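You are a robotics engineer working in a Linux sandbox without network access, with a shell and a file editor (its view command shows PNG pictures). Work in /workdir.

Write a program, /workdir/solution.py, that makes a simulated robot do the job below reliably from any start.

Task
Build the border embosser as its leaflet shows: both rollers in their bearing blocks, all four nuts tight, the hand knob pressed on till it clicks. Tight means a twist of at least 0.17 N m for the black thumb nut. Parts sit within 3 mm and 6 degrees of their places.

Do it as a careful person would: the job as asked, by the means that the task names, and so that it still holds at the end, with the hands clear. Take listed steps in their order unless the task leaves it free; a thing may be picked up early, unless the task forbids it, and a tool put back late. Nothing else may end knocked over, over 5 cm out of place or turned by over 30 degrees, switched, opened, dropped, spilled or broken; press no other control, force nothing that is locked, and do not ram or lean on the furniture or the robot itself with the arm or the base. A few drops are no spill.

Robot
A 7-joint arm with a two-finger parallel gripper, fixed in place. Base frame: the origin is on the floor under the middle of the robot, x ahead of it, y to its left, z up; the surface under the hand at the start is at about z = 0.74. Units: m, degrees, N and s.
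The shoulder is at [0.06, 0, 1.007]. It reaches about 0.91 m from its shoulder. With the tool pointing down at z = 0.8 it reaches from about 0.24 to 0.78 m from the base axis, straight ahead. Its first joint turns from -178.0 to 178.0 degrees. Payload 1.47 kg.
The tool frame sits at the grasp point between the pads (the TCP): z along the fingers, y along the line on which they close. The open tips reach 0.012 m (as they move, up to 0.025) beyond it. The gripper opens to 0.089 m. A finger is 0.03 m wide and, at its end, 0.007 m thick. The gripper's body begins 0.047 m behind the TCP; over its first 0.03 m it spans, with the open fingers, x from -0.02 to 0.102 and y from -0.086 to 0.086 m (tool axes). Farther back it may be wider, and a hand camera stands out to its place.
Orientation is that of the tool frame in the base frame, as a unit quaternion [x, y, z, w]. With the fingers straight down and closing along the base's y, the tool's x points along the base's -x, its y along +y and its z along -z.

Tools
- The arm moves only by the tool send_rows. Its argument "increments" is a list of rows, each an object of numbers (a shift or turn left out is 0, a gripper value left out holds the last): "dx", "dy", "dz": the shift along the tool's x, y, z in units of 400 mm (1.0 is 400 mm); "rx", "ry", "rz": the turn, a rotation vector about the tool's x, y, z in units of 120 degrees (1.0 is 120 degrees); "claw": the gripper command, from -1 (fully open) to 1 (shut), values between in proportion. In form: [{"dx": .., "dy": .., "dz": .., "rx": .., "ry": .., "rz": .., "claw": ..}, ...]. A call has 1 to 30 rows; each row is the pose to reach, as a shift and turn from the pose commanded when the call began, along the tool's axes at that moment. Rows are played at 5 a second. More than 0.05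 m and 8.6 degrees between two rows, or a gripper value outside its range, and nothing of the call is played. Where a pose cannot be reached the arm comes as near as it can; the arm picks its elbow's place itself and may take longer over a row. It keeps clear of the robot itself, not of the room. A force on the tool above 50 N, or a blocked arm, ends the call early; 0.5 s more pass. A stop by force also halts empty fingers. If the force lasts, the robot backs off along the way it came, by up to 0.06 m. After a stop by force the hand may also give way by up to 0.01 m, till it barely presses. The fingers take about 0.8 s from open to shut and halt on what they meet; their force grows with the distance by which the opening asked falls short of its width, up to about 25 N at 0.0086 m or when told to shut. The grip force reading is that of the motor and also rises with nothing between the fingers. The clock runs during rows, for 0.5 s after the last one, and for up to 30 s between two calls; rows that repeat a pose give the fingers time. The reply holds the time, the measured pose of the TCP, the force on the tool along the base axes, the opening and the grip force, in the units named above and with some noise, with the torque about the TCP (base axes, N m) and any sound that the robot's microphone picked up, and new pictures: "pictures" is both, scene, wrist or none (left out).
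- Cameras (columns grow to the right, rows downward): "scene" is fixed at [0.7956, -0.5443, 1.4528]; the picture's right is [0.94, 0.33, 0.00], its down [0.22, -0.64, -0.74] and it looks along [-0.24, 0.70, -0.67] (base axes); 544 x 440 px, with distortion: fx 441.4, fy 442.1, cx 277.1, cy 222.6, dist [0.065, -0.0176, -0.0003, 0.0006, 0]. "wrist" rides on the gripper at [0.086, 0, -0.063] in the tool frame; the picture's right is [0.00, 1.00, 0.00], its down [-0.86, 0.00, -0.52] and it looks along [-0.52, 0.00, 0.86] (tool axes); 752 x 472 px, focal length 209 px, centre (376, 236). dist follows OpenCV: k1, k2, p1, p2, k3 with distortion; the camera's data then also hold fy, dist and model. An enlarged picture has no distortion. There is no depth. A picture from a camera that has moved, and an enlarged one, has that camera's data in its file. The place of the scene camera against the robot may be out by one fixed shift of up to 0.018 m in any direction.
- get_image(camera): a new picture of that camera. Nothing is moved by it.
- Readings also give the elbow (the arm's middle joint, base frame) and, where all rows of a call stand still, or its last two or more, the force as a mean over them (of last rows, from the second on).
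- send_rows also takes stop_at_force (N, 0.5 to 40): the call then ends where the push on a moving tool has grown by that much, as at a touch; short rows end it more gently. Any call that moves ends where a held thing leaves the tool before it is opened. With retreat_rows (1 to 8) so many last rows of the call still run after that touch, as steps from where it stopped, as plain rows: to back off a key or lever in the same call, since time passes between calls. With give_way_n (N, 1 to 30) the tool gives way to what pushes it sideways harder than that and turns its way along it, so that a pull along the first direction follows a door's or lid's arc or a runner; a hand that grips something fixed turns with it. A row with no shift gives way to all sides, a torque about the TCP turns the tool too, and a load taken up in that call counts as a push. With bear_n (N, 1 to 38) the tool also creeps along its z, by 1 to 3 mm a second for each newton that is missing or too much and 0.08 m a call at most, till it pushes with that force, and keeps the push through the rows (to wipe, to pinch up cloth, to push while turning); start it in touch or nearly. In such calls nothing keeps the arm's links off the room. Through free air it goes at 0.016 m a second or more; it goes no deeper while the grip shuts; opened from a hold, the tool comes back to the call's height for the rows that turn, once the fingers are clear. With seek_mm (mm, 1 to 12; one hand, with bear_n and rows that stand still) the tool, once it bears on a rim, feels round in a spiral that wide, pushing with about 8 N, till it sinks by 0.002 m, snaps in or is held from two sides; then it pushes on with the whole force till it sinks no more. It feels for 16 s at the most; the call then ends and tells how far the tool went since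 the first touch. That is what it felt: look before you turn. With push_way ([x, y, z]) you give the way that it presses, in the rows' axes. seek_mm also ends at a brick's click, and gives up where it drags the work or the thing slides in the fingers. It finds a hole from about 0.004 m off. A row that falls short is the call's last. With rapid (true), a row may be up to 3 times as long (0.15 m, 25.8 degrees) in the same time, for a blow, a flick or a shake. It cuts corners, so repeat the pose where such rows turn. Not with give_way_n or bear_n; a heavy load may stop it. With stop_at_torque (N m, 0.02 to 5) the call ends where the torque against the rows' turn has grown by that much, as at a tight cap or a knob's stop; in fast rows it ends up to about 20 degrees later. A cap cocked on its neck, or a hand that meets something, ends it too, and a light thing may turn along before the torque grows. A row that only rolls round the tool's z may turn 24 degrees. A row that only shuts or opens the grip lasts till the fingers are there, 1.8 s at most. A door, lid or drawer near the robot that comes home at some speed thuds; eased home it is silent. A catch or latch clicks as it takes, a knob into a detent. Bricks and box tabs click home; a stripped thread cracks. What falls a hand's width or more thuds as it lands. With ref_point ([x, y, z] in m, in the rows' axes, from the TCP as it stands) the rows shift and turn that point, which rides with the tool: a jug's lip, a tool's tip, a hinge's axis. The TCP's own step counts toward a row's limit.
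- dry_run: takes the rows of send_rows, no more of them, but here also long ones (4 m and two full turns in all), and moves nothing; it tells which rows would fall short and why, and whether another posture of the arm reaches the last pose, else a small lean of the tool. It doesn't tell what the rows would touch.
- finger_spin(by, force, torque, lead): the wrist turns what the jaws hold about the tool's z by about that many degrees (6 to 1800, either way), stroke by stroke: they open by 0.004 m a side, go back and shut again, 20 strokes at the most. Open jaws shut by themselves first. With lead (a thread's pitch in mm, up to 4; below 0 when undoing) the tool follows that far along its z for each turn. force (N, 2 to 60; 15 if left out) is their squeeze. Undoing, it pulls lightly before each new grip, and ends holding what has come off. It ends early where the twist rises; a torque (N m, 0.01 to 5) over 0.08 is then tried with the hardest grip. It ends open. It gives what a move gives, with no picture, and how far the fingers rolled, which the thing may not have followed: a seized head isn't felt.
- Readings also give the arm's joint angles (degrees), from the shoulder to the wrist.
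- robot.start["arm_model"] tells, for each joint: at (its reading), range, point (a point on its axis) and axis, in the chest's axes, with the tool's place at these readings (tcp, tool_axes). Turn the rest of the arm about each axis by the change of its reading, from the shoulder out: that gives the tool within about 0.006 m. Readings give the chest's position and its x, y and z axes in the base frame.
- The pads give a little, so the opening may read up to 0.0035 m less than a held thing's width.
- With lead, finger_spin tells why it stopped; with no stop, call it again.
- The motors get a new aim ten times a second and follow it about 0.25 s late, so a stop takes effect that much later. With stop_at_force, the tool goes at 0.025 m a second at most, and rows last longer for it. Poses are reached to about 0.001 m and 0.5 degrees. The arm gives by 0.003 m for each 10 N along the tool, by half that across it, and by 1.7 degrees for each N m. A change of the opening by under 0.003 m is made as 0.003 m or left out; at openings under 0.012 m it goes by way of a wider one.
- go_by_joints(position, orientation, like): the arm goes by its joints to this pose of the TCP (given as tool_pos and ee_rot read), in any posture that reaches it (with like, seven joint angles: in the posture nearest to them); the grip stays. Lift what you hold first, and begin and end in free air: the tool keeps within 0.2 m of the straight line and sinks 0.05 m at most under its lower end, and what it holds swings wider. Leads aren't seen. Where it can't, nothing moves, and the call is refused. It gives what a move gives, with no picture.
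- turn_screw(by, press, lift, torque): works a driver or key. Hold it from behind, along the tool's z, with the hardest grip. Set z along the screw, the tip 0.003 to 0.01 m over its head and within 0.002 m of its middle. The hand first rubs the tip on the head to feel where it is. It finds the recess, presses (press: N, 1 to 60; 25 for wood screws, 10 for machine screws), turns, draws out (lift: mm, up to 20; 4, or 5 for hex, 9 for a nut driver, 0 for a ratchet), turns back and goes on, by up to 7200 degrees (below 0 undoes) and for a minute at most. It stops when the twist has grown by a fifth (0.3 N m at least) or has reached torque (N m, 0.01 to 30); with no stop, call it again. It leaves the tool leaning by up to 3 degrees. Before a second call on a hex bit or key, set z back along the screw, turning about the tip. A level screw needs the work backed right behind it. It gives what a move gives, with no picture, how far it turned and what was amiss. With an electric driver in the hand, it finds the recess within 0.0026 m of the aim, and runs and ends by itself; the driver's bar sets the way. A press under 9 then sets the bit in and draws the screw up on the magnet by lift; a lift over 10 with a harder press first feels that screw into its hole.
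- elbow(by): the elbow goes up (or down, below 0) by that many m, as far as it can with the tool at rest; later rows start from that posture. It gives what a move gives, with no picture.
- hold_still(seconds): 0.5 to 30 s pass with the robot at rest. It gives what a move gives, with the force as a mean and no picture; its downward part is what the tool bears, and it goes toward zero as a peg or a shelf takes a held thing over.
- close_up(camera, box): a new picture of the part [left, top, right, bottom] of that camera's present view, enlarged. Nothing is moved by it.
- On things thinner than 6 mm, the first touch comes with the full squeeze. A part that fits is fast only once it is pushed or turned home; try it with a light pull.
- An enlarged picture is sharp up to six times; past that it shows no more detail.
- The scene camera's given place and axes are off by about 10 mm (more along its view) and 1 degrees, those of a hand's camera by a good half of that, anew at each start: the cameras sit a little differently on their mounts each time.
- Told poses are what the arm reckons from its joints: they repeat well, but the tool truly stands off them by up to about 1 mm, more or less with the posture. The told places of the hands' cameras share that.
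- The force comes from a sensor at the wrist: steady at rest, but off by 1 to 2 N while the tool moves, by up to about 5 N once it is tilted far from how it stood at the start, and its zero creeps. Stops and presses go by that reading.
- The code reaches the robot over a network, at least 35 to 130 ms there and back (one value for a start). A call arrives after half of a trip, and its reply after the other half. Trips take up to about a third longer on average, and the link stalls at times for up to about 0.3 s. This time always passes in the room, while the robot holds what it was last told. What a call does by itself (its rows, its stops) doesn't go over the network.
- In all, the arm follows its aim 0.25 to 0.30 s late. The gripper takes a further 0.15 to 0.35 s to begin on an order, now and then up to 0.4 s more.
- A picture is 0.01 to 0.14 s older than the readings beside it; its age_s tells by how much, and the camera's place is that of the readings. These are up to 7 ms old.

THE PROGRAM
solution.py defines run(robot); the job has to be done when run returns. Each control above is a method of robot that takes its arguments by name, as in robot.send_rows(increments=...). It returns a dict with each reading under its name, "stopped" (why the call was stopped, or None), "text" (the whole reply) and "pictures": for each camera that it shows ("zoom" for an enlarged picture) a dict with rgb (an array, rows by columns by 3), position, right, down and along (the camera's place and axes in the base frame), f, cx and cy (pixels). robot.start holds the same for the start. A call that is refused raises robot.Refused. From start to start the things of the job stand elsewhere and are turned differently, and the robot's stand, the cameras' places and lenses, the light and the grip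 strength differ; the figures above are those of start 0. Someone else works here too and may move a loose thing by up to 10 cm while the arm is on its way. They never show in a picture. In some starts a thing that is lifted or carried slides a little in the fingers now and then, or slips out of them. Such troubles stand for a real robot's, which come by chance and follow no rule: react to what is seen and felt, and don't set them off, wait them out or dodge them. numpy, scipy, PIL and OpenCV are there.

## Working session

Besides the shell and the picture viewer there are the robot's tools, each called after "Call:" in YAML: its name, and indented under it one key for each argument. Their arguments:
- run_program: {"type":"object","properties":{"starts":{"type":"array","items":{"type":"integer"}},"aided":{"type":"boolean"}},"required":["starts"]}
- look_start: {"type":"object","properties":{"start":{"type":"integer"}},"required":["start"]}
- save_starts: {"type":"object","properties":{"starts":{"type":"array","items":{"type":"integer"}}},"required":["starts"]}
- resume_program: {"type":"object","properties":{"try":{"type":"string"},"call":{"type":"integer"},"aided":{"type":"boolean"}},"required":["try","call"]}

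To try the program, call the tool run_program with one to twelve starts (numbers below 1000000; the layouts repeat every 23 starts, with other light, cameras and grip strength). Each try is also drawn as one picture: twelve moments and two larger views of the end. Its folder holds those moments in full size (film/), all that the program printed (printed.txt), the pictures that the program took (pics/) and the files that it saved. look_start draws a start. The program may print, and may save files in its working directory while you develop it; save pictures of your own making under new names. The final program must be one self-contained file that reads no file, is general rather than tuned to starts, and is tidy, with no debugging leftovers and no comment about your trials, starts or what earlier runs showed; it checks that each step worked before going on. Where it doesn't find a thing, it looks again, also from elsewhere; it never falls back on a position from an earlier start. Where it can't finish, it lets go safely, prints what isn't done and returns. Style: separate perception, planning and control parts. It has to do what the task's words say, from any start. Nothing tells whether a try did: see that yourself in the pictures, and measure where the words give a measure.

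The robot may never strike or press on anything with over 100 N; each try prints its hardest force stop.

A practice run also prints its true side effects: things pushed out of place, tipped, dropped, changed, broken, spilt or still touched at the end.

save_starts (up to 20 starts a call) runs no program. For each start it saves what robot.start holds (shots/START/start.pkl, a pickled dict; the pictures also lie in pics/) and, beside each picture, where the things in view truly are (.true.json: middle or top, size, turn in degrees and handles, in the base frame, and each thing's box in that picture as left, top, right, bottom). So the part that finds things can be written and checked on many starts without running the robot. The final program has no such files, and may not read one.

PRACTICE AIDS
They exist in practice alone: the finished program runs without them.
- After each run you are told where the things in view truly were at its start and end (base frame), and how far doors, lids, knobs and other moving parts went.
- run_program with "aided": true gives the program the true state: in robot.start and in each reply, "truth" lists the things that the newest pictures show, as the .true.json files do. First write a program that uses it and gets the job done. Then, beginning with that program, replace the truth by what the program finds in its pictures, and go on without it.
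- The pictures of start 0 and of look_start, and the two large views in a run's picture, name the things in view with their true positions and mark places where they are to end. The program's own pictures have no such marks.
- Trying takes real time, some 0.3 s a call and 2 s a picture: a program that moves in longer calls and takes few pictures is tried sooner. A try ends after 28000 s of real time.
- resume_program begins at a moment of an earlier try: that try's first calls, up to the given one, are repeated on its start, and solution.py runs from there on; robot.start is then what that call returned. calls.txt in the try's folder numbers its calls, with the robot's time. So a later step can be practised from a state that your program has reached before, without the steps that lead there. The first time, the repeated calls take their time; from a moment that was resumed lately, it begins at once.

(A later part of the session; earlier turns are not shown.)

Call:
run_program:
  starts: [20,31,32,33,34,35,36,37]

```text
start 20: the program ran to its end; ended at 1617 s after 584 calls; force stops 0; side effects: none; picture: runs/030_start20/film.png
truly, at the start (base frame, m): black bearing block middle [0.368, 0.588, 0.758], turned -5.0 degrees; black bearing block middle [0.229, 0.554, 0.752], turned -162.0 degrees; white bearing block middle [0.429, 0.532, 0.761], turned -90.0 degrees; white bearing block middle [0.378, 0.449, 0.761], turned -45.0 degrees; blue bearing block middle [0.491, 0.465, 0.754], turned -176.0 degrees; blue bearing block middle [0.458, 0.304, 0.754], turned -147.0 degrees; black rubber roller middle [0.838, 0.159, 0.761], turned -135.0 degrees; gold pattern roller middle [0.794, 0.104, 0.761], turned -136.0 degrees; silver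 feed plate middle [0.449, 0.237, 0.761], turned -45.0 degrees; cream bridge middle [0.299, 0.34, 0.76], turned 158.0 degrees; red spacer middle [0.817, 0.021, 0.753], turned -82.0 degrees; red spacer middle [0.684, -0.036, 0.753], turned -78.0 degrees; red spacer middle [0.691, 0.073, 0.753], turned 46.0 degrees; red spacer middle [0.857, -0.087, 0.747], turned 1.0 degrees; black thumb nut middle [0.595, 0.031, 0.753], turned -30.0 degrees; black thumb nut middle [0.751, 0.071, 0.753], turned -57.0 degrees
truly, at the end (base frame, m): black bearing block middle [0.579, 0.351, 0.772], turned -45.0 degrees; black bearing block middle [0.663, 0.266, 0.772], turned 135.0 degrees; white bearing block middle [0.663, 0.266, 0.799], turned -45.0 degrees; white bearing block middle [0.579, 0.352, 0.799], turned -46.0 degrees; blue bearing block middle [0.579, 0.352, 0.823], turned 135.0 degrees; blue bearing block middle [0.662, 0.266, 0.823], turned 135.0 degrees; black rubber roller middle [0.621, 0.309, 0.783], turned -135.0 degrees; gold pattern roller middle [0.627, 0.302, 0.814], turned -136.0 degrees; silver feed plate middle [0.589, 0.279, 0.801], turned -45.0 degrees; cream bridge middle [0.621, 0.308, 0.853], turned 135.0 degrees; red spacer middle [0.599, 0.371, 0.838], turned -46.0 degrees; red spacer middle [0.683, 0.286, 0.838], turned -39.0 degrees; red spacer middle [0.559, 0.331, 0.838], turned 70.0 degrees; red spacer middle [0.643, 0.246, 0.838], turned 39.0 degrees; black thumb nut middle [0.683, 0.286, 0.859], turned -23.0 degrees; black thumb nut middle [0.598, 0.371, 0.859], turned -36.0 degrees
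Setback: the white bearing block slipped out of the fingers.
Setback: the white bearing block slipped out of the fingers.
Setback: the white bearing block slipped out of the fingers.
Setback: the thumb nut slipped out of the fingers.
The embosser is built: four nuts are tight and the knob has clicked.

start 31: the program ran to its end; ended at 1620 s after 523 calls; force stops 0; side effects: none; picture: runs/030_start31/film.png
truly, at the start (base frame, m): black bearing block middle [0.196, 0.702, 0.755], turned 41.0 degrees; black bearing block middle [0.259, 0.799, 0.752], turned -162.0 degrees; white bearing block middle [0.385, 0.668, 0.761], turned -45.0 degrees; white bearing block middle [0.339, 0.607, 0.761], turned 23.0 degrees; blue bearing block middle [0.438, 0.615, 0.754], turned -45.0 degrees; blue bearing block middle [0.361, 0.537, 0.754], turned -45.0 degrees; black rubber roller middle [0.767, 0.301, 0.761], turned -135.0 degrees; gold pattern roller middle [0.724, 0.245, 0.761], turned -136.0 degrees; silver feed plate middle [0.378, 0.378, 0.761], turned -45.0 degrees; cream bridge middle [0.215, 0.491, 0.76], turned -20.0 degrees; red spacer middle [0.582, 0.223, 0.753], turned 76.0 degrees; red spacer middle [0.692, 0.221, 0.753], turned 163.0 degrees; red spacer middle [0.646, 0.25, 0.753], turned 44.0 degrees; red spacer middle [0.768, 0.073, 0.747], turned 15.0 degrees; black thumb nut middle [0.701, 0.115, 0.753], turned -136.0 degrees; black thumb nut middle [0.729, 0.18, 0.753], turned -140.0 degrees
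truly, at the end (base frame, m): black bearing block middle [0.508, 0.493, 0.772], turned -45.0 degrees; black bearing block middle [0.593, 0.408, 0.772], turned 134.0 degrees; white bearing block middle [0.593, 0.408, 0.799], turned -44.0 degrees; white bearing block middle [0.508, 0.493, 0.799], turned -45.0 degrees; blue bearing block middle [0.593, 0.409, 0.823], turned -44.0 degrees; blue bearing block middle [0.508, 0.493, 0.823], turned -45.0 degrees; black rubber roller middle [0.55, 0.451, 0.783], turned -135.0 degrees; gold pattern roller middle [0.557, 0.445, 0.814], turned 45.0 degrees; silver feed plate middle [0.52, 0.42, 0.801], turned -45.0 degrees; cream bridge middle [0.551, 0.45, 0.853], turned 134.0 degrees; red spacer middle [0.528, 0.512, 0.838], turned 95.0 degrees; red spacer middle [0.488, 0.473, 0.838], turned -171.0 degrees; red spacer middle [0.613, 0.428, 0.838], turned 66.0 degrees; red spacer middle [0.573, 0.388, 0.838], turned 32.0 degrees; black thumb nut middle [0.612, 0.428, 0.859], turned -148.0 degrees; black thumb nut middle [0.528, 0.513, 0.859], turned -115.0 degrees
The embosser is built: four nuts are tight and the knob has clicked.

start 32: the program ran to its end; ended at 1670 s after 572 calls; force stops 0; side effects: none; picture: runs/030_start32/film.png
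truly, at the start (base frame, m): black bearing block middle [0.217, 0.576, 0.755], turned -138.0 degrees; black bearing block middle [0.301, 0.491, 0.758], turned -153.0 degrees; white bearing block middle [0.437, 0.553, 0.761], turned -59.0 degrees; white bearing block middle [0.385, 0.566, 0.761], turned 137.0 degrees; blue bearing block middle [0.602, 0.45, 0.754], turned 67.0 degrees; blue bearing block middle [0.396, 0.431, 0.754], turned -45.0 degrees; black rubber roller middle [0.803, 0.194, 0.761], turned -135.0 degrees; gold pattern roller middle [0.759, 0.139, 0.761], turned -135.0 degrees; silver feed plate middle [0.421, 0.248, 0.76], turned 43.0 degrees; cream bridge middle [0.269, 0.41, 0.762], turned -45.0 degrees; red spacer middle [0.587, 0.065, 0.753], turned 81.0 degrees; red spacer middle [0.641, 0.05, 0.753], turned 11.0 degrees; red spacer middle [0.664, 0.128, 0.753], turned -74.0 degrees; red spacer middle [0.749, -0.106, 0.747], turned 139.0 degrees; black thumb nut middle [0.74, 0.002, 0.753], turned 38.0 degrees; black thumb nut middle [0.603, 0.019, 0.753], turned 54.0 degrees
truly, at the end (base frame, m): black bearing block middle [0.628, 0.302, 0.772], turned -45.0 degrees; black bearing block middle [0.543, 0.386, 0.772], turned 135.0 degrees; white bearing block middle [0.543, 0.386, 0.799], turned -45.0 degrees; white bearing block middle [0.628, 0.301, 0.799], turned 135.0 degrees; blue bearing block middle [0.628, 0.302, 0.823], turned 135.0 degrees; blue bearing block middle [0.542, 0.386, 0.823], turned -45.0 degrees; black rubber roller middle [0.585, 0.345, 0.783], turned -135.0 degrees; gold pattern roller middle [0.592, 0.338, 0.814], turned -135.0 degrees; silver feed plate middle [0.555, 0.314, 0.801], turned 135.0 degrees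; cream bridge middle [0.585, 0.344, 0.853], turned 135.0 degrees; red spacer middle [0.523, 0.367, 0.838], turned 122.0 degrees; red spacer middle [0.648, 0.322, 0.838], turned 32.0 degrees; red spacer middle [0.608, 0.282, 0.838], turned 35.0 degrees; red spacer middle [0.562, 0.407, 0.838], turned -172.0 degrees; black thumb nut middle [0.648, 0.322, 0.859], turned 36.0 degrees; black thumb nut middle [0.563, 0.407, 0.859], turned 7.0 degrees
Setback: the black bearing block slipped out of the fingers.
Setback: the black bearing block slipped out of the fingers.
Setback: the spacer slipped out of the fingers.
The embosser is built: four nuts are tight and the knob has clicked.

start 33: the program ran to its end; ended at 1538 s after 533 calls; force stops 0; side effects: none; picture: runs/030_start33/film.png
truly, at the start (base frame, m): black bearing block middle [0.106, 0.537, 0.758], turned -112.0 degrees; black bearing block middle [0.131, 0.613, 0.756], turned -169.0 degrees; white bearing block middle [0.274, 0.54, 0.761], turned 171.0 degrees; white bearing block middle [0.202, 0.484, 0.761], turned -45.0 degrees; blue bearing block middle [0.482, 0.459, 0.748], turned -135.0 degrees; blue bearing block middle [0.29, 0.389, 0.754], turned 85.0 degrees; black rubber roller middle [0.661, 0.194, 0.761], turned -135.0 degrees; gold pattern roller middle [0.618, 0.139, 0.761], turned -135.0 degrees; silver feed plate middle [0.236, 0.32, 0.758], turned -29.0 degrees; cream bridge middle [0.127, 0.41, 0.762], turned -45.0 degrees; red spacer middle [0.524, 0.19, 0.753], turned 40.0 degrees; red spacer middle [0.551, 0.129, 0.753], turned -71.0 degrees; red spacer middle [0.55, 0.041, 0.753], turned -135.0 degrees; red spacer middle [0.615, 0.014, 0.753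], turned -45.0 degrees; black thumb nut middle [0.575, -0.013, 0.753], turned -142.0 degrees; black thumb nut middle [0.583, 0.066, 0.753], turned -92.0 degrees
truly, at the end (base frame, m): black bearing block middle [0.401, 0.386, 0.772], turned 135.0 degrees; black bearing block middle [0.486, 0.302, 0.772], turned 136.0 degrees; white bearing block middle [0.401, 0.386, 0.799], turned 135.0 degrees; white bearing block middle [0.486, 0.302, 0.799], turned -44.0 degrees; blue bearing block middle [0.486, 0.301, 0.823], turned -45.0 degrees; blue bearing block middle [0.401, 0.386, 0.823], turned -45.0 degrees; black rubber roller middle [0.443, 0.344, 0.783], turned 45.0 degrees; gold pattern roller middle [0.45, 0.338, 0.814], turned 45.0 degrees; silver feed plate middle [0.413, 0.313, 0.801], turned -45.0 degrees; cream bridge middle [0.444, 0.343, 0.853], turned 135.0 degrees; red spacer middle [0.382, 0.367, 0.838], turned 61.0 degrees; red spacer middle [0.421, 0.407, 0.838], turned -49.0 degrees; red spacer middle [0.506, 0.321, 0.838], turned -113.0 degrees; red spacer middle [0.467, 0.281, 0.838], turned -8.0 degrees; black thumb nut middle [0.382, 0.367, 0.859], turned -138.0 degrees; black thumb nut middle [0.506, 0.321, 0.859], turned -98.0 degrees
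Setback: the feed plate is not where it was.
The embosser is built: four nuts are tight and the knob has clicked.

start 34: the program ran to its end; ended at 1635 s after 548 calls; force stops 0; side effects: none; picture: runs/030_start34/film.png
truly, at the start (base frame, m): black bearing block middle [0.145, 0.63, 0.756], turned 66.0 degrees; black bearing block middle [0.232, 0.699, 0.757], turned 85.0 degrees; white bearing block middle [0.349, 0.651, 0.761], turned 94.0 degrees; white bearing block middle [0.269, 0.58, 0.761], turned -41.0 degrees; blue bearing block middle [0.424, 0.6, 0.754], turned -112.0 degrees; blue bearing block middle [0.355, 0.501, 0.754], turned -42.0 degrees; black rubber roller middle [0.732, 0.265, 0.761], turned -135.0 degrees; gold pattern roller middle [0.688, 0.21, 0.761], turned -135.0 degrees; silver feed plate middle [0.302, 0.377, 0.758], turned 41.0 degrees; cream bridge middle [0.198, 0.481, 0.762], turned -45.0 degrees; red spacer middle [0.725, 0.012, 0.747], turned -70.0 degrees; red spacer middle [0.614, 0.156, 0.753], turned 12.0 degrees; red spacer middle [0.646, 0.074, 0.753], turned 101.0 degrees; red spacer middle [0.487, 0.134, 0.753], turned -105.0 degrees; black thumb nut middle [0.662, 0.002, 0.75], turned -122.0 degrees; black thumb nut middle [0.649, 0.134, 0.753], turned -51.0 degrees
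truly, at the end (base frame, m): black bearing block middle [0.472, 0.458, 0.772], turned -45.0 degrees; black bearing block middle [0.558, 0.373, 0.772], turned 135.0 degrees; white bearing block middle [0.557, 0.373, 0.799], turned 135.0 degrees; white bearing block middle [0.472, 0.459, 0.799], turned -45.0 degrees; blue bearing block middle [0.557, 0.373, 0.823], turned -45.0 degrees; blue bearing block middle [0.472, 0.458, 0.823], turned -45.0 degrees; gold pattern roller middle [0.521, 0.41, 0.814], turned 45.0 degrees; silver feed plate middle [0.484, 0.386, 0.801], turned -45.0 degrees; cream bridge middle [0.515, 0.415, 0.853], turned 136.0 degrees; red spacer middle [0.492, 0.478, 0.838], turned -25.0 degrees; red spacer middle [0.577, 0.393, 0.838], turned 25.0 degrees; red spacer middle [0.537, 0.353, 0.838], turned 140.0 degrees; red spacer middle [0.453, 0.438, 0.838], turned -77.0 degrees; black thumb nut middle [0.537, 0.353, 0.859], turned -51.0 degrees; black thumb nut middle [0.453, 0.438, 0.859], turned -78.0 degrees; black thumb nut middle [0.577, 0.393, 0.859], turned -82.0 degrees
Setback: the spacer slipped out of the fingers.
Setback: the spacer slipped out of the fingers.
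The embosser is built: four nuts are tight and the knob has clicked.

start 35: the program ran to its end; ended at 1588 s after 519 calls; force stops 0; side effects: none; picture: runs/030_start35/film.png
truly, at the start (base frame, m): black bearing block middle [0.387, 0.56, 0.758], turned 22.0 degrees; black bearing block middle [0.262, 0.489, 0.758], turned 143.0 degrees; white bearing block middle [0.421, 0.491, 0.761], turned -45.0 degrees; white bearing block middle [0.371, 0.412, 0.761], turned 35.0 degrees; blue bearing block middle [0.443, 0.636, 0.748], turned 38.0 degrees; blue bearing block middle [0.448, 0.331, 0.754], turned 109.0 degrees; black rubber roller middle [0.803, 0.124, 0.761], turned -135.0 degrees; gold pattern roller middle [0.759, 0.068, 0.761], turned -135.0 degrees; silver feed plate middle [0.459, 0.145, 0.753], turned 44.0 degrees; cream bridge middle [0.269, 0.339, 0.762], turned -45.0 degrees; red spacer middle [0.762, -0.1, 0.753], turned 147.0 degrees; red spacer middle [0.725, -0.05, 0.753], turned -166.0 degrees; red spacer middle [0.751, -0.014, 0.753], turned -27.0 degrees; red spacer middle [0.826, -0.125, 0.747], turned 31.0 degrees; black thumb nut middle [0.657, 0.097, 0.753], turned -90.0 degrees; black thumb nut middle [0.562, -0.059, 0.752], turned 126.0 degrees
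truly, at the end (base frame, m): black bearing block middle [0.628, 0.231, 0.772], turned -45.0 degrees; black bearing block middle [0.543, 0.316, 0.772], turned 135.0 degrees; white bearing block middle [0.543, 0.316, 0.799], turned -45.0 degrees; white bearing block middle [0.628, 0.231, 0.799], turned -45.0 degrees; blue bearing block middle [0.627, 0.231, 0.823], turned -45.0 degrees; blue bearing block middle [0.543, 0.316, 0.823], turned 135.0 degrees; black rubber roller middle [0.585, 0.274, 0.783], turned -135.0 degrees; gold pattern roller middle [0.592, 0.267, 0.814], turned 45.0 degrees; silver feed plate middle [0.555, 0.243, 0.801], turned 135.0 degrees; cream bridge middle [0.585, 0.273, 0.853], turned 135.0 degrees; red spacer middle [0.562, 0.336, 0.838], turned -172.0 degrees; red spacer middle [0.522, 0.296, 0.838], turned -130.0 degrees; red spacer middle [0.647, 0.251, 0.838], turned -2.0 degrees; red spacer middle [0.608, 0.211, 0.838], turned 51.0 degrees; black thumb nut middle [0.563, 0.336, 0.859], turned -83.0 degrees; black thumb nut middle [0.608, 0.212, 0.859], turned 49.0 degrees
Setback: the thumb nut has not come down to the bridge.
The embosser is built: four nuts are tight and the knob has clicked.

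start 36: the program ran to its end; ended at 1564 s after 521 calls; force stops 0; side effects: none; picture: runs/030_start36/film.png
truly, at the start (base frame, m): black bearing block middle [0.246, 0.599, 0.748], turned -62.0 degrees; black bearing block middle [0.194, 0.504, 0.758], turned 122.0 degrees; white bearing block middle [0.385, 0.527, 0.761], turned -45.0 degrees; white bearing block middle [0.308, 0.449, 0.761], turned -45.0 degrees; blue bearing block middle [0.464, 0.496, 0.754], turned -9.0 degrees; blue bearing block middle [0.361, 0.396, 0.754], turned -45.0 degrees; black rubber roller middle [0.767, 0.159, 0.761], turned -135.0 degrees; gold pattern roller middle [0.724, 0.104, 0.761], turned -135.0 degrees; silver feed plate middle [0.384, 0.218, 0.761], turned 135.0 degrees; cream bridge middle [0.233, 0.375, 0.762], turned -45.0 degrees; red spacer middle [0.622, 0.124, 0.753], turned -41.0 degrees; red spacer middle [0.735, 0.04, 0.753], turned 29.0 degrees; red spacer middle [0.66, 0.076, 0.753], turned -165.0 degrees; red spacer middle [0.715, -0.09, 0.747], turned 41.0 degrees; black thumb nut middle [0.544, 0.057, 0.753], turned -45.0 degrees; black thumb nut middle [0.655, 0.004, 0.753], turned 123.0 degrees
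truly, at the end (base frame, m): black bearing block middle [0.593, 0.267, 0.772], turned -45.0 degrees; black bearing block middle [0.508, 0.351, 0.772], turned 135.0 degrees; white bearing block middle [0.508, 0.351, 0.799], turned -45.0 degrees; white bearing block middle [0.592, 0.267, 0.799], turned -45.0 degrees; blue bearing block middle [0.592, 0.267, 0.823], turned -45.0 degrees; blue bearing block middle [0.507, 0.351, 0.823], turned -45.0 degrees; black rubber roller middle [0.55, 0.31, 0.783], turned -135.0 degrees; gold pattern roller middle [0.557, 0.302, 0.814], turned 45.0 degrees; silver feed plate middle [0.52, 0.279, 0.801], turned 135.0 degrees; cream bridge middle [0.549, 0.309, 0.853], turned 135.0 degrees; red spacer middle [0.612, 0.286, 0.838], turned -18.0 degrees; red spacer middle [0.527, 0.371, 0.838], turned 67.0 degrees; red spacer middle [0.487, 0.331, 0.838], turned -129.0 degrees; red spacer middle [0.572, 0.247, 0.838], turned 83.0 degrees; black thumb nut middle [0.527, 0.371, 0.859], turned -37.0 degrees; black thumb nut middle [0.488, 0.332, 0.859], turned 123.0 degrees
Setback: no good hold on the black bearing block.
Setback: the black bearing block could not be taken as it lay.
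The embosser is built: four nuts are tight and the knob has clicked.

start 37: the program ran to its end; ended at 1532 s after 518 calls; force stops 0; side effects: none; picture: runs/030_start37/film.png
truly, at the start (base frame, m): black bearing block middle [0.155, 0.539, 0.752], turned 129.0 degrees; black bearing block middle [0.353, 0.6, 0.758], turned -60.0 degrees; white bearing block middle [0.385, 0.527, 0.761], turned -45.0 degrees; white bearing block middle [0.303, 0.483, 0.761], turned -157.0 degrees; blue bearing block middle [0.431, 0.462, 0.754], turned 140.0 degrees; blue bearing block middle [0.361, 0.396, 0.754], turned -45.0 degrees; black rubber roller middle [0.767, 0.159, 0.761], turned -135.0 degrees; gold pattern roller middle [0.724, 0.104, 0.761], turned -135.0 degrees; silver feed plate middle [0.343, 0.252, 0.761], turned 38.0 degrees; cream bridge middle [0.233, 0.375, 0.762], turned -45.0 degrees; red spacer middle [0.622, 0.115, 0.753], turned 173.0 degrees; red spacer middle [0.578, -0.017, 0.753], turned -158.0 degrees; red spacer middle [0.656, 0.089, 0.753], turned 116.0 degrees; red spacer middle [0.7, -0.132, 0.747], turned -81.0 degrees; black thumb nut middle [0.723, -0.023, 0.753], turned 79.0 degrees; black thumb nut middle [0.589, 0.037, 0.753], turned 46.0 degrees
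truly, at the end (base frame, m): black bearing block middle [0.592, 0.266, 0.772], turned 135.0 degrees; black bearing block middle [0.507, 0.352, 0.772], turned -45.0 degrees; white bearing block middle [0.507, 0.352, 0.799], turned -45.0 degrees; white bearing block middle [0.592, 0.266, 0.799], turned 135.0 degrees; blue bearing block middle [0.508, 0.351, 0.823], turned 135.0 degrees; blue bearing block middle [0.592, 0.266, 0.823], turned -45.0 degrees; black rubber roller middle [0.55, 0.31, 0.783], turned -135.0 degrees; gold pattern roller middle [0.557, 0.302, 0.814], turned 45.0 degrees; silver feed plate middle [0.519, 0.279, 0.801], turned -45.0 degrees; cream bridge middle [0.55, 0.309, 0.853], turned 134.0 degrees; red spacer middle [0.487, 0.332, 0.838], turned -154.0 degrees; red spacer middle [0.527, 0.371, 0.838], turned -106.0 degrees; red spacer middle [0.612, 0.286, 0.838], turned 142.0 degrees; red spacer middle [0.572, 0.247, 0.838], turned -44.0 degrees; black thumb nut middle [0.612, 0.286, 0.859], turned 77.0 degrees; black thumb nut middle [0.527, 0.372, 0.859], turned 68.0 degrees
Setback: the feed plate is not where it was.
The embosser is built: four nuts are tight and the knob has clicked.
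```

```bash
cd /workdir; ls; ls runs | tail -20; cat dev/brief.sh; wc -l src/*.py
```

```text
dev
pics
runs
shots
solution.py
src
start0
view
025_start7
025_start8
025_start9
026_start12
027_start12
028_start12
029_start13
029_start14
029_start15
029_start16
029_start18
029_start20
030_start20
030_start31
030_start32
030_start33
030_start34
030_start35
030_start36
030_start37
#!/bin/bash
# brief.sh RUN: only what is unusual in a trace
python3 - "$@" <<'P'
import sys,re
for run in sys.argv[1:]:
    print('==',run); L=open(f'/workdir/runs/{run}/trace.txt').read().split('\n'); step=''
    for l in L:
        if 'STEP' in l: step=l.split('STEP')[1].split()[0]; continue
        keep=False
        if re.search(r'!!|SEEK|go_round|lay_down|stock|thud|crack|Traceback|Error|survey|seat None|again None',l): keep=True
        m=re.search(r'cost (\d+)',l)
        if m and int(m[1])>55: keep=True
        m=re.search(r"(look_again|seat) \('([\d.]+)', '\[(.*?)\] \[(.*?)\]",l)
        if m:
            p=[abs(float(x)) for x in m[3].split()]; a=[abs(float(x)) for x in m[4].split()]
            if float(m[2])<0.68 or max(a)>3 or (max(p)>3 if m[1]=='look_again' else max(p[:2])>1.2 or (p[2]>1.8 and int(step) not in range(14,18))): keep=True
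        m=re.search(r'in hand \[.*?\] \[(.*?)\] \[(.*?)\] ([\d.]+)',l)
        if m and (float(m[3])<0.68 or max(abs(float(x)) for x in m[2].split())>1.8 or max(abs(float(x)) for x in m[1].split())>2.5): keep=True
        m=re.search(r' base \[(.*?)\] \[(.*?)\] ([\d.]+)',l)
        if m and (float(m[3])<0.6 or max(abs(float(x)) for x in m[1].split())>1.6): keep=True
        if 'stop:' in l and 'changed by as much' not in l and 'rose to the torque' not in l and 'snap' not in l: keep=True
        m=re.search(r'stop:.* F \[(.*?)\]',l)
        if m and max(abs(float(x)) for x in m[1].split())>6: keep=True
        if keep: print('s'+step,re.sub(r'np.float64\((\d+\.\d{0,4})\d*\)',r'\1',re.sub(r' +',' ',l))[:210])
P
    16 src/00_head.py
   258 src/10_geometry.py
   244 src/20_parts.py
   156 src/30_edges.py
   153 src/32_search.py
    81 src/34_calibration.py
   123 src/36_finder.py
    81 src/38_strays.py
   122 src/40_bench.py
   111 src/50_kinematics.py
    84 src/55_planning.py
   155 src/57_grasping.py
    66 src/58_nudging.py
   103 src/70_arm.py
    94 src/72_pilot.py
   207 src/74_scout.py
   202 src/76_fitter.py
   139 src/90_job.py
  2395 total
```

```bash
cd /workdir; bash dev/brief.sh 030_start35; echo ------; bash dev/brief.sh 030_start36; ls runs/030_start35
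```

```text
== 030_start35
s  30 63 stock: turned gold roller 0.63 -> 0.74 3
s  30 63 stock: turned gold roller 0.63 -> 0.73 3
s  30 63 stock: turned gold roller 0.63 -> 0.73 3
s  30 63 stock: turned hand knob 0.75 -> 0.80 4
s  30 63 stock: turned hand knob 0.75 -> 0.80 4
s  30 63 stock: turned hand knob 0.75 -> 0.80 4
s  30 63 stock: turned hand knob 0.75 -> 0.80 4
s  30 63 survey [-3.7 -1.8 -0.3] [-0.7 0.5 -0. ] [0.5856 0.2741 0.7605] [('space', 0.77), ('gold ', 0.74), ('thumb', 0.63)] 19
s8  190 345 take [-357. 158. -12.] cost 58 lean 10/10 roll 21/67 [-2. 0. 21.]
s17  432 1225 stock: turned thumb nut 0.63 -> 0.64 1
s17  432 1225 look_again ('0.64', '[ 2.1 -1.7 20. ] [-108.4 -126.6 0. ]')
s17  434 1233 look_again ('0.89', '[-4.4 2. 0.6] [16.9 25.5 -0. ]')
s17  466 1359 !! carry_out Setback the thumb nut has not come down to the bridge
------
== 030_start36
s  28 57 stock: turned gold roller 0.62 -> 0.72 3
s  28 57 stock: turned hand knob 0.74 -> 0.79 4
s  28 57 stock: turned hand knob 0.74 -> 0.79 4
s  28 57 stock: turned hand knob 0.74 -> 0.79 4
s  28 57 stock: turned hand knob 0.74 -> 0.79 4
s  28 57 survey [0.9 2.3 8.9] [-0.3 -0.4 0.1] [0.5501 0.3093 0.7602] [('space', 0.73), ('gold ', 0.72), ('black', 0.55)] 19
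s1  47 115 take [-420. -9. -12.] cost 77 lean 2/20 roll -44/-109 [-4. 0. 30.]
s1  49 120 look_again ('0.54', '[-1. 0.4 23.3] [ -5.1 169.7 -7.2]')
s1  49 120 !! take Setback no good hold on the black bearing block
s1  49 120 !! nudge black bearing block
s1  49 120 !! nudge plan None
s1  49 120 !! carry_out Setback the black bearing block could not be taken as it lay
s1  53 129 stock: turned black bearing block 0.69 -> 0.80 2
s1  53 129 stock: turned black bearing block 0.69 -> 0.80 2
s1  53 129 stock [('black', 0.68, [-420.0, -9.0, -13.0], 90)]
s1  59 158 lay_down [-348. -70. -6.]
s1  63 165 take [-360. -73. -6.] cost 104 lean 60/30 roll 101/70 [16. 0. 24.]
s1  72 185 in hand [-0.8 -0.1 -1.9] [-0.4 -0.1 0.1] [-0.8 0. -2. ] 0.90
s3  113 247 in hand [0.2 0.4 0.4] [ 0.2 -0.5 0.1] [-0. 0.3 0.7] 0.61
s18  520 1562 seat ('0.84', '[ 1.8 -0.2 1.4] [-0. 0.1 -0.5]')
calls.txt
film
film.png
log.pkl
pics
printed.txt
solution.py
states.pkl
trace.txt
```

```bash
cd /workdir; sed -n '/STEP 17/,$p' runs/030_start35/trace.txt | cut -c1-230 | head -100
```

```text
 429   1219 STEP 17 thumb nut rss 265
 429   1219    take [ 218. -258.   -9.] cost 32 lean 16/40 roll -72/-25 [-11.   0.  24.]
 432   1225    stock: turned thumb nut 0.63 -> 0.64 1
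 432   1225    look_again ('0.64', '[ 2.1 -1.7 20. ] [-108.4 -126.6    0. ]')
 434   1233    look_again ('0.89', '[-4.4  2.   0.6] [16.9 25.5 -0. ]')
 436   1238    look_again ('0.89', '[-0.1 -0.3 -0.2] [ 0.  -0.1 -0. ]')
 440   1245    held w 23.2 [-0.7  0.  -0.4]
 443   1251       base [-0.2  0.7  0.2] [ 0.1  0.2 -0.1] 0.78 z 760.5
 443   1251    in hand [-1.5 -0.4 -0.2] [-0.6  1.1  0.4] [-1.1 -0.2 -0.1] 0.92
 450   1261       stop: stopped in row 2: the force on the tool changed by as much as was asked; the commanded pose now lies on the ro | heard None F [-0.8  0.1  1.2] w 0.0232
 451   1262    inserted [ 0.7 -0.1  6.1] [ 0.1 -0.2 -0.2] [-0.92  0.51  1.05] [ 21.6  30.2 -15.7  94.7  42.6  66.9  61.2]
 456   1266       base [-0.2  0.1  0.3] [ 0.1  0.  -0.1] 0.79 z 760.8
 456   1266    seat ('0.93', '[0.3 0.  6.3] [-0.4 -0.4  0. ]')
 459   1293    spin (360, 0.24, np.float64(0.3)) 360.0 3 [ 45.4  29.9 -29.8  93.8  16.6  60.9 169.5] [-0.1, 0.0, 0.03]
 461   1318    spin (360, 0.24, np.float64(0.3)) 360.0 3 [ 42.4  28.9 -25.9  94.2  13.9  60.1 171.3] [-0.03, -0.04, 0.03]
 463   1358       stop: the twist at the wrist rose to the torque asked for | heard None F [-0.49  0.37  0.03] w 0.0376
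 463   1358    spin (360, 0.24, np.float64(0.3)) 331.0 4 [ 71.6  52.7 -72.5  91.   51.4  75.6 126.5] [-0.07, -0.09, 0.02]
 466   1359       base [ 0.6 -0.6 -0.3] [-0.  -0.2 -0. ] 0.83 z 760.5
 466   1359    seat ('0.93', '[-0.3  0.3  2.9] [-0.4  0.1 -0. ]')
 466   1359 !! carry_out Setback the thumb nut has not come down to the bridge
 466   1359 STEP 17 thumb nut rss 265
 471   1370       base [ 0.4 -0.   0.1] [-0.   0.1 -0.1] 0.81 z 760.6
 471   1370    seat ('0.85', '[-0.1  0.4  3.2] [-0.4  0.   0. ]')
 474   1394    spin (360, 0.24, np.float64(0.3)) 360.0 3 [ 45.8  29.7 -30.2  94.3  16.4  60.3 169.6] [-0.04, -0.01, 0.02]
 476   1420    spin (360, 0.24, np.float64(0.3)) 360.0 3 [ 42.7  28.8 -26.1  94.4  14.   59.8 171.4] [-0.07, -0.08, 0.01]
 478   1461    spin (360, 0.24, np.float64(0.3)) 360.0 5 [ 66.6  43.4 -60.8  92.2  39.6  68.8 149.6] [0.0, -0.05, 0.03]
 480   1479       stop: the twist at the wrist rose to the torque asked for | heard None F [-0.28  0.85 -0.02] w 0.0365
 480   1479    spin (360, 0.24, np.float64(0.046552348105293684)) 21.0 2 [ 48.3  30.5 -33.4  94.3  18.8  60.6  19.4] [-0.1, -0.05, 0.01]
 483   1480       base [-0.4 -0.1 -0.2] [-0.   0.1  0.2] 0.78 z 760.4
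 483   1480    seat ('0.89', '[-0.2  0.3  0.1] [ 0.1 -0.3 -0. ]')
 486   1498       stop: the twist at the wrist rose to the torque asked for | heard None F [-0.59  0.8   0.2 ] w 0.0376
 486   1498    spin (360, 0.24, np.float64(0.03)) 1.0 2 [ 53.1  21.  -23.  105.   10.   55.9  -5.4] [-0.12, -0.11, 0.01]
 489   1516       stop: the twist at the wrist rose to the torque asked for | heard None F [-0.41  0.38  0.57] w 0.0376
 489   1516    spin (360, 0.24, np.float64(0.03)) 21.0 2 [ 41.3  40.2 -26.4  76.9  18.4  67.2  20.4] [-0.02, -0.09, 0.02]
 492   1532       stop: the twist at the wrist rose to the torque asked for | heard None F [-0.8   0.56  0.34] w 0.0357
 492   1532    spin (360, 0.24, np.float64(0.03)) 1.0 2 [ 47.6  30.8 -17.5  89.6  10.3  60.9  -2. ] [-0.06, -0.15, 0.02]
 495   1549       stop: the twist at the wrist rose to the torque asked for | heard None F [-0.32  0.54  0.26] w 0.0372
 495   1549    spin (360, 0.24, np.float64(0.03)) 1.0 2 [ 37.8  27.9 -20.2  94.6  11.   59.2  -4.3] [-0.07, -0.06, 0.02]
 495   1549 STEP 18 hand knob rss 265
 495   1549    take [  70. -173.    8.] cost 11 lean 0/0 roll 58/64 [ 18.   0. -15.]
 497   1553    look_again ('0.88', '[0.8 0.  0.8] [ 0.  -0.   0.7]')
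 501   1560    held w 44.5 [-0.7  0.4 -0.4]
 504   1563       base [-0.1  0.2  0.1] [-0. -0. -0.] 0.81 z 760.5
 504   1563    in hand [-0.5  0.   0.5] [-0.  -0.2  0.1] [-0.6 -0.   0.4] 0.89
 509   1574    inserted [-0.2  0.3 -0.1] [-0.2 -0.4  0.1] [-0.3  1.5  0.2] [ 39.4  41.4 -26.6  85.1  20.5  58.5  52.5]
 509   1574    knob before [71.6 -0.3 54.6] False
 511   1576       stop: None | heard snap F [ 1.  -1.6  0.9] w 0.0445
 513   1579    knob after [72.2 -0.3 54.8] [-0.1  2.8  0.5]
 518   1585       base [ 0.1 -0.2 -0.1] [-0. -0. -0.] 0.80 z 760.4
 518   1585    seat ('0.84', '[ 0.6 -0.1  1.3] [-0.   0.  -0.4]')
```

```bash
cd /workdir; cat src/76_fitter.py; cat src/90_job.py
```

```text
# ======================================================================================
# Control, part 4: picking, placing, screwing and pressing
# ======================================================================================
class Fitter:
    TOUCH, PUSH = 4.0, 8.0
    NUT_TORQUE = 0.24

    def __init__(self, pilot, scout):
        self.pilot, self.scout, self.arm, self.kinematics = pilot, scout, pilot.arm, pilot.kinematics
        self.failed_picks = []  # the tool poses tried since a part was last taken

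    @property
    def bench(self):
        return self.pilot.bench

    @property
    def clicked(self):
        """Whether the part that was taken last has clicked."""
        return 'snap' in self.arm.heard

    def plan(self, part, goal):
        return plan_transfer(self.kinematics, self.bench.obstacles(part), part, goal, self.failed_picks)

    def take(self, part, goal, transfer):
        """Picks the part up for the goal. Returns the transfer that was used in the end."""
        self.failed_picks.append(transfer.pick)
        transfer = self.hover_over(part, goal, transfer)
        grasp, stand_off = transfer.grasp, transfer.pick @ shift(-STAND_OFF * Z)
        self.arm.glide(stand_off, opening=transfer.opening)
        if not self.arm.probe(transfer.pick, self.TOUCH, 6 * MM):
            self.arm.glide(self.arm.pose @ shift(-MM * Z))
            if gap(self.arm.pose, transfer.pick)[0] > 4 * MM:
                self.note_hindrance()
                self.arm.glide(stand_off)
                raise Setback(f'the fingers met something beside the {part.kind.name}')
        self.arm.set_fingers(0)
        if not -4 * MM < self.arm.opening - grasp.width < 2.5 * MM:
            self.bench.strike_off(part)
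            self.arm.set_fingers(transfer.opening)
            self.arm.glide(stand_off)
            raise Setback(f'the fingers did not close on the {part.kind.name}', part.middle)
        self.bench.loose.remove(part)
        self.bench.hindrances.clear()
        self.pilot.held, self.arm.heard, self.failed_picks = Held(grasp, inv(grasp.tool)), '', []
        lift = 15 * MM * Z if part.way_out is None else self.bench.base[:3, :3] @ part.way_out
        self.arm.probe(shift(lift) @ self.arm.pose, 15, 5 * MM)
        self.pilot.check_grip()
        return transfer

    def note_hindrance(self):
        """Marks the places just beyond the fingertips as taken."""
        corner = np.array([15 * MM, self.arm.opening / 2 + 3.5 * MM, 0])
        tips = lattice(-corner, corner, 1) + (fingertip_reach(self.arm.opening) + 2 * MM) * Z
        self.bench.hindrances.append(carry(self.arm.pose, tips))

    def hover_over(self, part, goal, transfer):
        """Brings the open hand close to the part, till a look from there agrees with the plan."""
        for _ in range(3):
            self.pilot.travel(transfer.pick @ shift(-STAND_OFF * Z), transfer.opening)
            seen = self.scout.look_again(part)
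            if seen is None:
                self.bench.strike_off(part)
                raise Setback(f'the {part.kind.name} is not where it was', part.middle)
            distance, angle = part.kind.apart(seen.pose, part.pose)
            transfer.start, part.pose = seen.pose @ inv(part.pose) @ transfer.start, seen.pose
            transfer.opening = room_to_pick(self.bench.obstacles(part), transfer.grasp, transfer.pick)[0]
            if distance < 5 * MM and angle < 10 and transfer.opening and self.kinematics.reaches(transfer.pick):
                return transfer
            transfer = self.plan(part, goal)
            if transfer is None:
                break
        raise Setback(f'no good hold on the {part.kind.name}')

    def nudge(self, part):
        """Pushes or drags a hemmed-in part into the open. False if there is no way."""
        least_inside = min(self.bench.within_mat(part.middle), 0.03)
        nudge = plan_nudge(self.kinematics, self.bench.obstacles(part), part,
                           lambda place: self.bench.within_mat(place) >= least_inside)
        if nudge is None:
            return False
        self.pilot.travel(nudge.start @ shift(-STAND_OFF * Z), 0)
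        if self.arm.probe(nudge.start @ shift(-4 * MM * nudge.drags * Z), self.TOUCH):
            if nudge.drags:
                self.arm.probe(shift(-4 * MM * Z) @ nudge.start, self.TOUCH / 2, 0.7 * MM)
                self.arm.glide(shift(-MM * Z) @ self.arm.pose)
            self.arm.probe(shift(nudge.offset) @ self.arm.aim, self.PUSH)
            self.arm.glide(shift(3 * MM * (Z if nudge.drags else -unit(nudge.offset))) @ self.arm.pose)
        self.arm.glide(self.arm.pose @ shift(-STAND_OFF * Z))
        return True

    def insert(self, step, seat):
        """Brings the held part onto its guides and along them, as far as the hand can follow."""
        def tool_at(short):
            return self.bench.base @ shift(-short * step.way) @ seat @ inv(self.pilot.held.pose)

        def short():
            self.pilot.check_grip()
            return step.short_of_seat(inv(self.bench.base) @ self.pilot.load.pose)

        def lookout():
            return self.bench.base @ shift(step.lead_in) @ seat @ inv(self.pilot.held.pose)

        def slide(to):
            """Sets off slowly, and so again after each touch, till the part is there or gets no farther."""
            before = np.inf
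            while to + 2.5 * MM < short() < before - MM:
                before = short()
                if self.arm.probe(tool_at(max(to, min(before, step.entry) - 4 * MM)), self.TOUCH, 1.5 * MM):
                    self.arm.probe(tool_at(to - 0.7 * MM), self.TOUCH + 1, 8 * MM)

        for _ in range(4):
            if not self.kinematics.reaches(lookout()):
                raise Setback(f'the {step.kind.name} has shifted too far in the fingers')
            self.pilot.travel(lookout())
            self.scout.look_into_hand()
            if gap(self.arm.pose, lookout())[0] > 8 * MM:
                continue
            goal = Goal([], self.bench.base[:3, :3] @ step.way, step.fall + 3 * MM)
            end = goal.fall_from(self.bench.obstacles(), self.pilot.held.grasp, tool_at(0))[0]
            if end == np.inf or not self.kinematics.reaches(tool_at(end)):
                raise Setback(f'the {step.kind.name} sits badly in the fingers')
            end = max(end, (THREAD_TRAVEL + 1.5) * MM) if step.kind is NUT else end
            self.arm.glide(lookout())
            self.arm.probe(tool_at(step.entry + 3 * MM), self.TOUCH, 8 * MM)
            if short() < step.entry + 5 * MM:
                self.arm.settle(tool_at(step.entry + 3 * MM))
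                slide(end)
                if short() > end + 2.5 * MM:
                    self.feel_for_hole(goal.way)
                if short() < end + 2.5 * MM:
                    return
            self.arm.probe(shift(-goal.way * max(step.entry + 4 * MM - short(), 0)) @ self.arm.pose, 15, 5 * MM)
            self.pilot.check_grip()
        raise Setback(f'the {step.kind.name} would not go in')

    def feel_for_hole(self, way):
        self.arm.play([self.arm.aim] * 5, bear_n=self.PUSH, seek_mm=3, push_way=(self.arm.aim[:3, :3].T @ way).tolist())

    def press_till_click(self, step):
        """Presses the knob home. That slides its roller against the far block, so both are then drawn back."""
        way = self.bench.base[:3, :3] @ step.way
        for force in (self.TOUCH, self.TOUCH, self.PUSH, self.PUSH, 1.5 * self.PUSH, 2 * self.PUSH):
            if not self.clicked:
                self.arm.probe(shift(1.5 * MM * way) @ self.arm.aim, force, MM)
                self.pilot.check_grip()
        if not self.clicked:
            self.arm.probe(shift(-way * (step.entry + 10 * MM)) @ self.arm.pose, self.PUSH, 4 * MM)
            raise Setback(f'the {step.kind.name} did not click')
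        self.arm.settle(shift(-way * END_PLAY / 2 * MM) @ self.arm.pose, 0.7 * MM)

    def let_go(self, way):
        """Opens the fingers a little and draws them back against the way in which they came."""
        self.arm.set_fingers(self.pilot.held.grasp.opening(RELEASE_GAP))
        self.pilot.held = None
        self.arm.glide(shift(-way * 20 * MM) @ self.arm.pose)

    def rise_over_posts(self):
        lowest = self.arm.pose[2, 3] + extents(hand_body(self.arm.opening), self.arm.pose[2, :3])[0]
        height = self.bench.base[2, 3] + (POST_TOP + 35) * MM
        self.arm.glide(shift(0, 0, max(0.0, height - lowest)) @ self.arm.pose, 0.02)

    def tighten(self, step, short):
        """Screws down the nut that sits that far short of its seat, till the twist is reached.

        The fingertips sweep over the bridge's beam, so they stay just above it and follow the nut only in part.
        """
        def tool_at(height):
            level = (BRIDGE_LEVEL + BRIDGE_HEIGHT + 1.4) * MM + height
            tips = carry(self.bench.base, np.r_[step.seat[:2, 3], level])
            facing = self.kinematics.bearing(shift(tips)) + 180
            return tool_pose(tips, facing, -self.bench.base[:3, 2]) @ shift(-fingertip_reach(width) * Z)

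        width, follow = NUT.holds[0].width, 0.3
        self.pilot.travel(tool_at(25 * MM), width + 10 * MM)
        for _ in range(int(THREAD_TRAVEL / THREAD_PITCH) + 5):
            self.arm.glide(tool_at(follow * short), 8 * MM, width + 10 * MM)
            advance = np.clip(short, 0.1 * MM, THREAD_PITCH * MM)
            if self.arm.spin(360, self.NUT_TORQUE, follow * advance / MM) > 0.9 * self.NUT_TORQUE:
                return
            if self.arm.stopped:
                self.arm.set_fingers(width + 10 * MM)
                break
            short = max(0.0, short - advance)
        raise Setback('the thumb nut did not get tight', self.bench.seat_place(step))

    def lay_down(self, end):
        """Sets the held part down at that pose, or as near as the hand gets. Returns it as a loose part."""
        tool = end @ inv(self.pilot.held.pose)
        fall = Goal([], -Z, 0.1).fall_from(self.bench.obstacles(), self.pilot.held.grasp, tool)[0]
        self.pilot.travel(shift(0, 0, min(fall, 0.1) + 12 * MM) @ tool)
        self.arm.probe(shift(0, 0, min(fall, 0.1) - MM) @ tool, self.TOUCH)
        self.pilot.check_grip()
        self.bench.loose.append(Part(self.pilot.held.kind, end, LIKELY))
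        self.let_go(-Z)
        return self.bench.loose[-1]

    def lower_and_let_go(self):
        """The last resort: sets the held part down before the base, on whatever is there."""
        self.pilot.cross_high(self.pilot.plain_pose())
        drop = self.pilot.held.kind.bottom(self.pilot.load.pose) - self.bench.table_level
        self.arm.probe(shift(0, 0, -drop) @ self.arm.pose, self.TOUCH, 5 * MM)
        self.let_go(-Z)
# ======================================================================================
# The job
# ======================================================================================
class Job:
    TRIES = 12

    def __init__(self, robot):
        self.troubles = (Setback, robot.Refused, ValueError)
        self.pilot = Pilot(robot)
        self.scout = Scout(self.pilot)
        self.fitter = Fitter(self.pilot, self.scout)
        self.astray = None      # where to look for the part that the last setback was about
        self.offered = None     # the last step whose part has been brought to its seat

    @property
    def bench(self):
        return self.pilot.bench

    def work(self):
        try:
            self.persist(self.scout.survey)
            for step in STEPS:
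                if step not in self.bench.done:
                    self.persist(self.carry_out, step)
                if step is NUT_STEPS[-1]:
                    for nut in NUT_STEPS:
                        self.persist(self.fitter.tighten, nut, 0.0)
            print('The embosser is built: four nuts are tight and the knob has clicked.')
        except Exception as reason:
            left = [step.kind.name for step in STEPS if not self.bench or step not in self.bench.done]
            print(f'Not finished, because {reason}. Still to be mounted: {", ".join(left)}.')
        self.withdraw()

    def persist(self, action, *arguments):
        self.astray = None
        for _ in range(self.TRIES):
            try:
                return action(*arguments)
            except self.troubles as trouble:
                print(f'Setback: {trouble}.')
                self.astray, last = getattr(trouble, 'near', None), str(trouble)
        raise GiveUp(last)

    def withdraw(self):
        """Leaves the hand empty and well above the work."""
        if self.pilot.held:
            try:
                self.persist(self.put_aside)
            except GiveUp:
                self.fitter.lower_and_let_go()
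        self.pilot.rise()

    def carry_out(self, step):
        """One step of the leaflet, taken up wherever an earlier attempt at it has left off."""
        self.put_aside()
        short = None
        if self.offered is step:
            self.scout.go_over_seat(step)
            short = self.check_seat(step)
        if short is None:
            self.mount(step)
            short = self.check_seat(step)
        if short is None:
            raise Setback(f'the {step.kind.name} is not on its seat', self.bench.seat_place(step))
        if step.kind is NUT:
            self.fitter.tighten(step, short)
            short = self.check_seat(step)
            if short is None or short > SEAT_TOLERANCE:
                raise Setback('the thumb nut has not come down to the bridge', self.bench.seat_place(step))
        self.bench.done.append(step)

    def check_seat(self, step):
        """How far short of its seat the step's part sits, or None if it has to be mounted anew."""
        self.fitter.rise_over_posts()
        seen = self.scout.look_at_seat(step)
        if seen is None:
            return None
        short = step.short_of_seat(inv(self.bench.base) @ seen.pose)
        if step.kind is KNOB:
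            home = self.fitter.clicked and short < step.entry / 2
        else:
            home = short < SEAT_TOLERANCE + (THREAD_TRAVEL * MM if step.kind is NUT else 0)
        self.bench.loose = [part for part in self.bench.loose if not part.overlaps(seen)]
        if home:
            return max(short, 0.0)
        self.bench.loose.append(Part(step.kind, seen.pose, CERTAIN, -(step.entry - short + 4 * MM) * step.way))
        return None

    def mount(self, step):
        bench, fitter = self.bench, self.fitter
        self.scout.search(step.kind, bench.base[:3, 3] if self.astray is None else self.astray)
        parts = bench.loose_of(step.kind)
        if not parts:
            raise Setback(f'no {step.kind.name} is to be seen')
        parts = [part for part in parts if bench.in_the_way(part)] or parts
        base = bench.base
        goal = Goal([base @ step.seat @ E for E in step.kind.equivalents(15)], base[:3, :3] @ step.way, step.fall,
                    base[:3, :3] @ step.lead_in)
        plans = self.plans(parts, goal) or self.plans([self.shift_over(parts[0], goal)], goal)
        if not plans:
            raise Setback(f'no single grasp takes the {step.kind.name} to its seat')
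        transfer, part = min(plans, key=lambda plan: plan[0].cost)
        transfer = fitter.take(part, goal, transfer)
        self.offered = step
        fitter.insert(step, inv(base) @ transfer.end)
        if step.kind is KNOB:
            fitter.press_till_click(step)
        fitter.let_go(goal.way)

    def plans(self, parts, goal):
        return [(transfer, part) for part in parts if (transfer := self.fitter.plan(part, goal))]

    def shift_over(self, part, goal):
        """Lays a part that no single grasp takes to the goal in a handier way, and returns it."""
        kinematics, obstacles = self.pilot.kinematics, self.bench.obstacles(part)
        if can_be_lifted(kinematics, obstacles, part):
            for stopover in stopovers(kinematics, obstacles, part.kind, self.bench.resting_places(part), goal):
                if transfer := self.fitter.plan(part, stopover):
                    return self.fitter.lay_down(self.fitter.take(part, stopover, transfer).end)
        if self.fitter.nudge(part):
            self.bench.loose.remove(part)
        else:
            self.bench.strike_off(part)
        self.bench.hindrances.clear()
        raise Setback(f'the {part.kind.name} could not be taken as it lay', part.middle)

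    def put_aside(self):
        """Lays down what the hand may hold, turning it as little as can be."""
        if not self.pilot.held:
            return
        load, grip = self.pilot.load, self.pilot.held.pose
        options = [T @ E for poses in self.bench.resting_places(load) for T in poses for E in load.kind.equivalents(30)]
        if not options:
            raise GiveUp('there is no free spot on the mat')
        self.fitter.lay_down(min(options, key=lambda T: self.pilot.kinematics.strain(T @ inv(grip))))


def run(robot):
    Job(robot).work()
```

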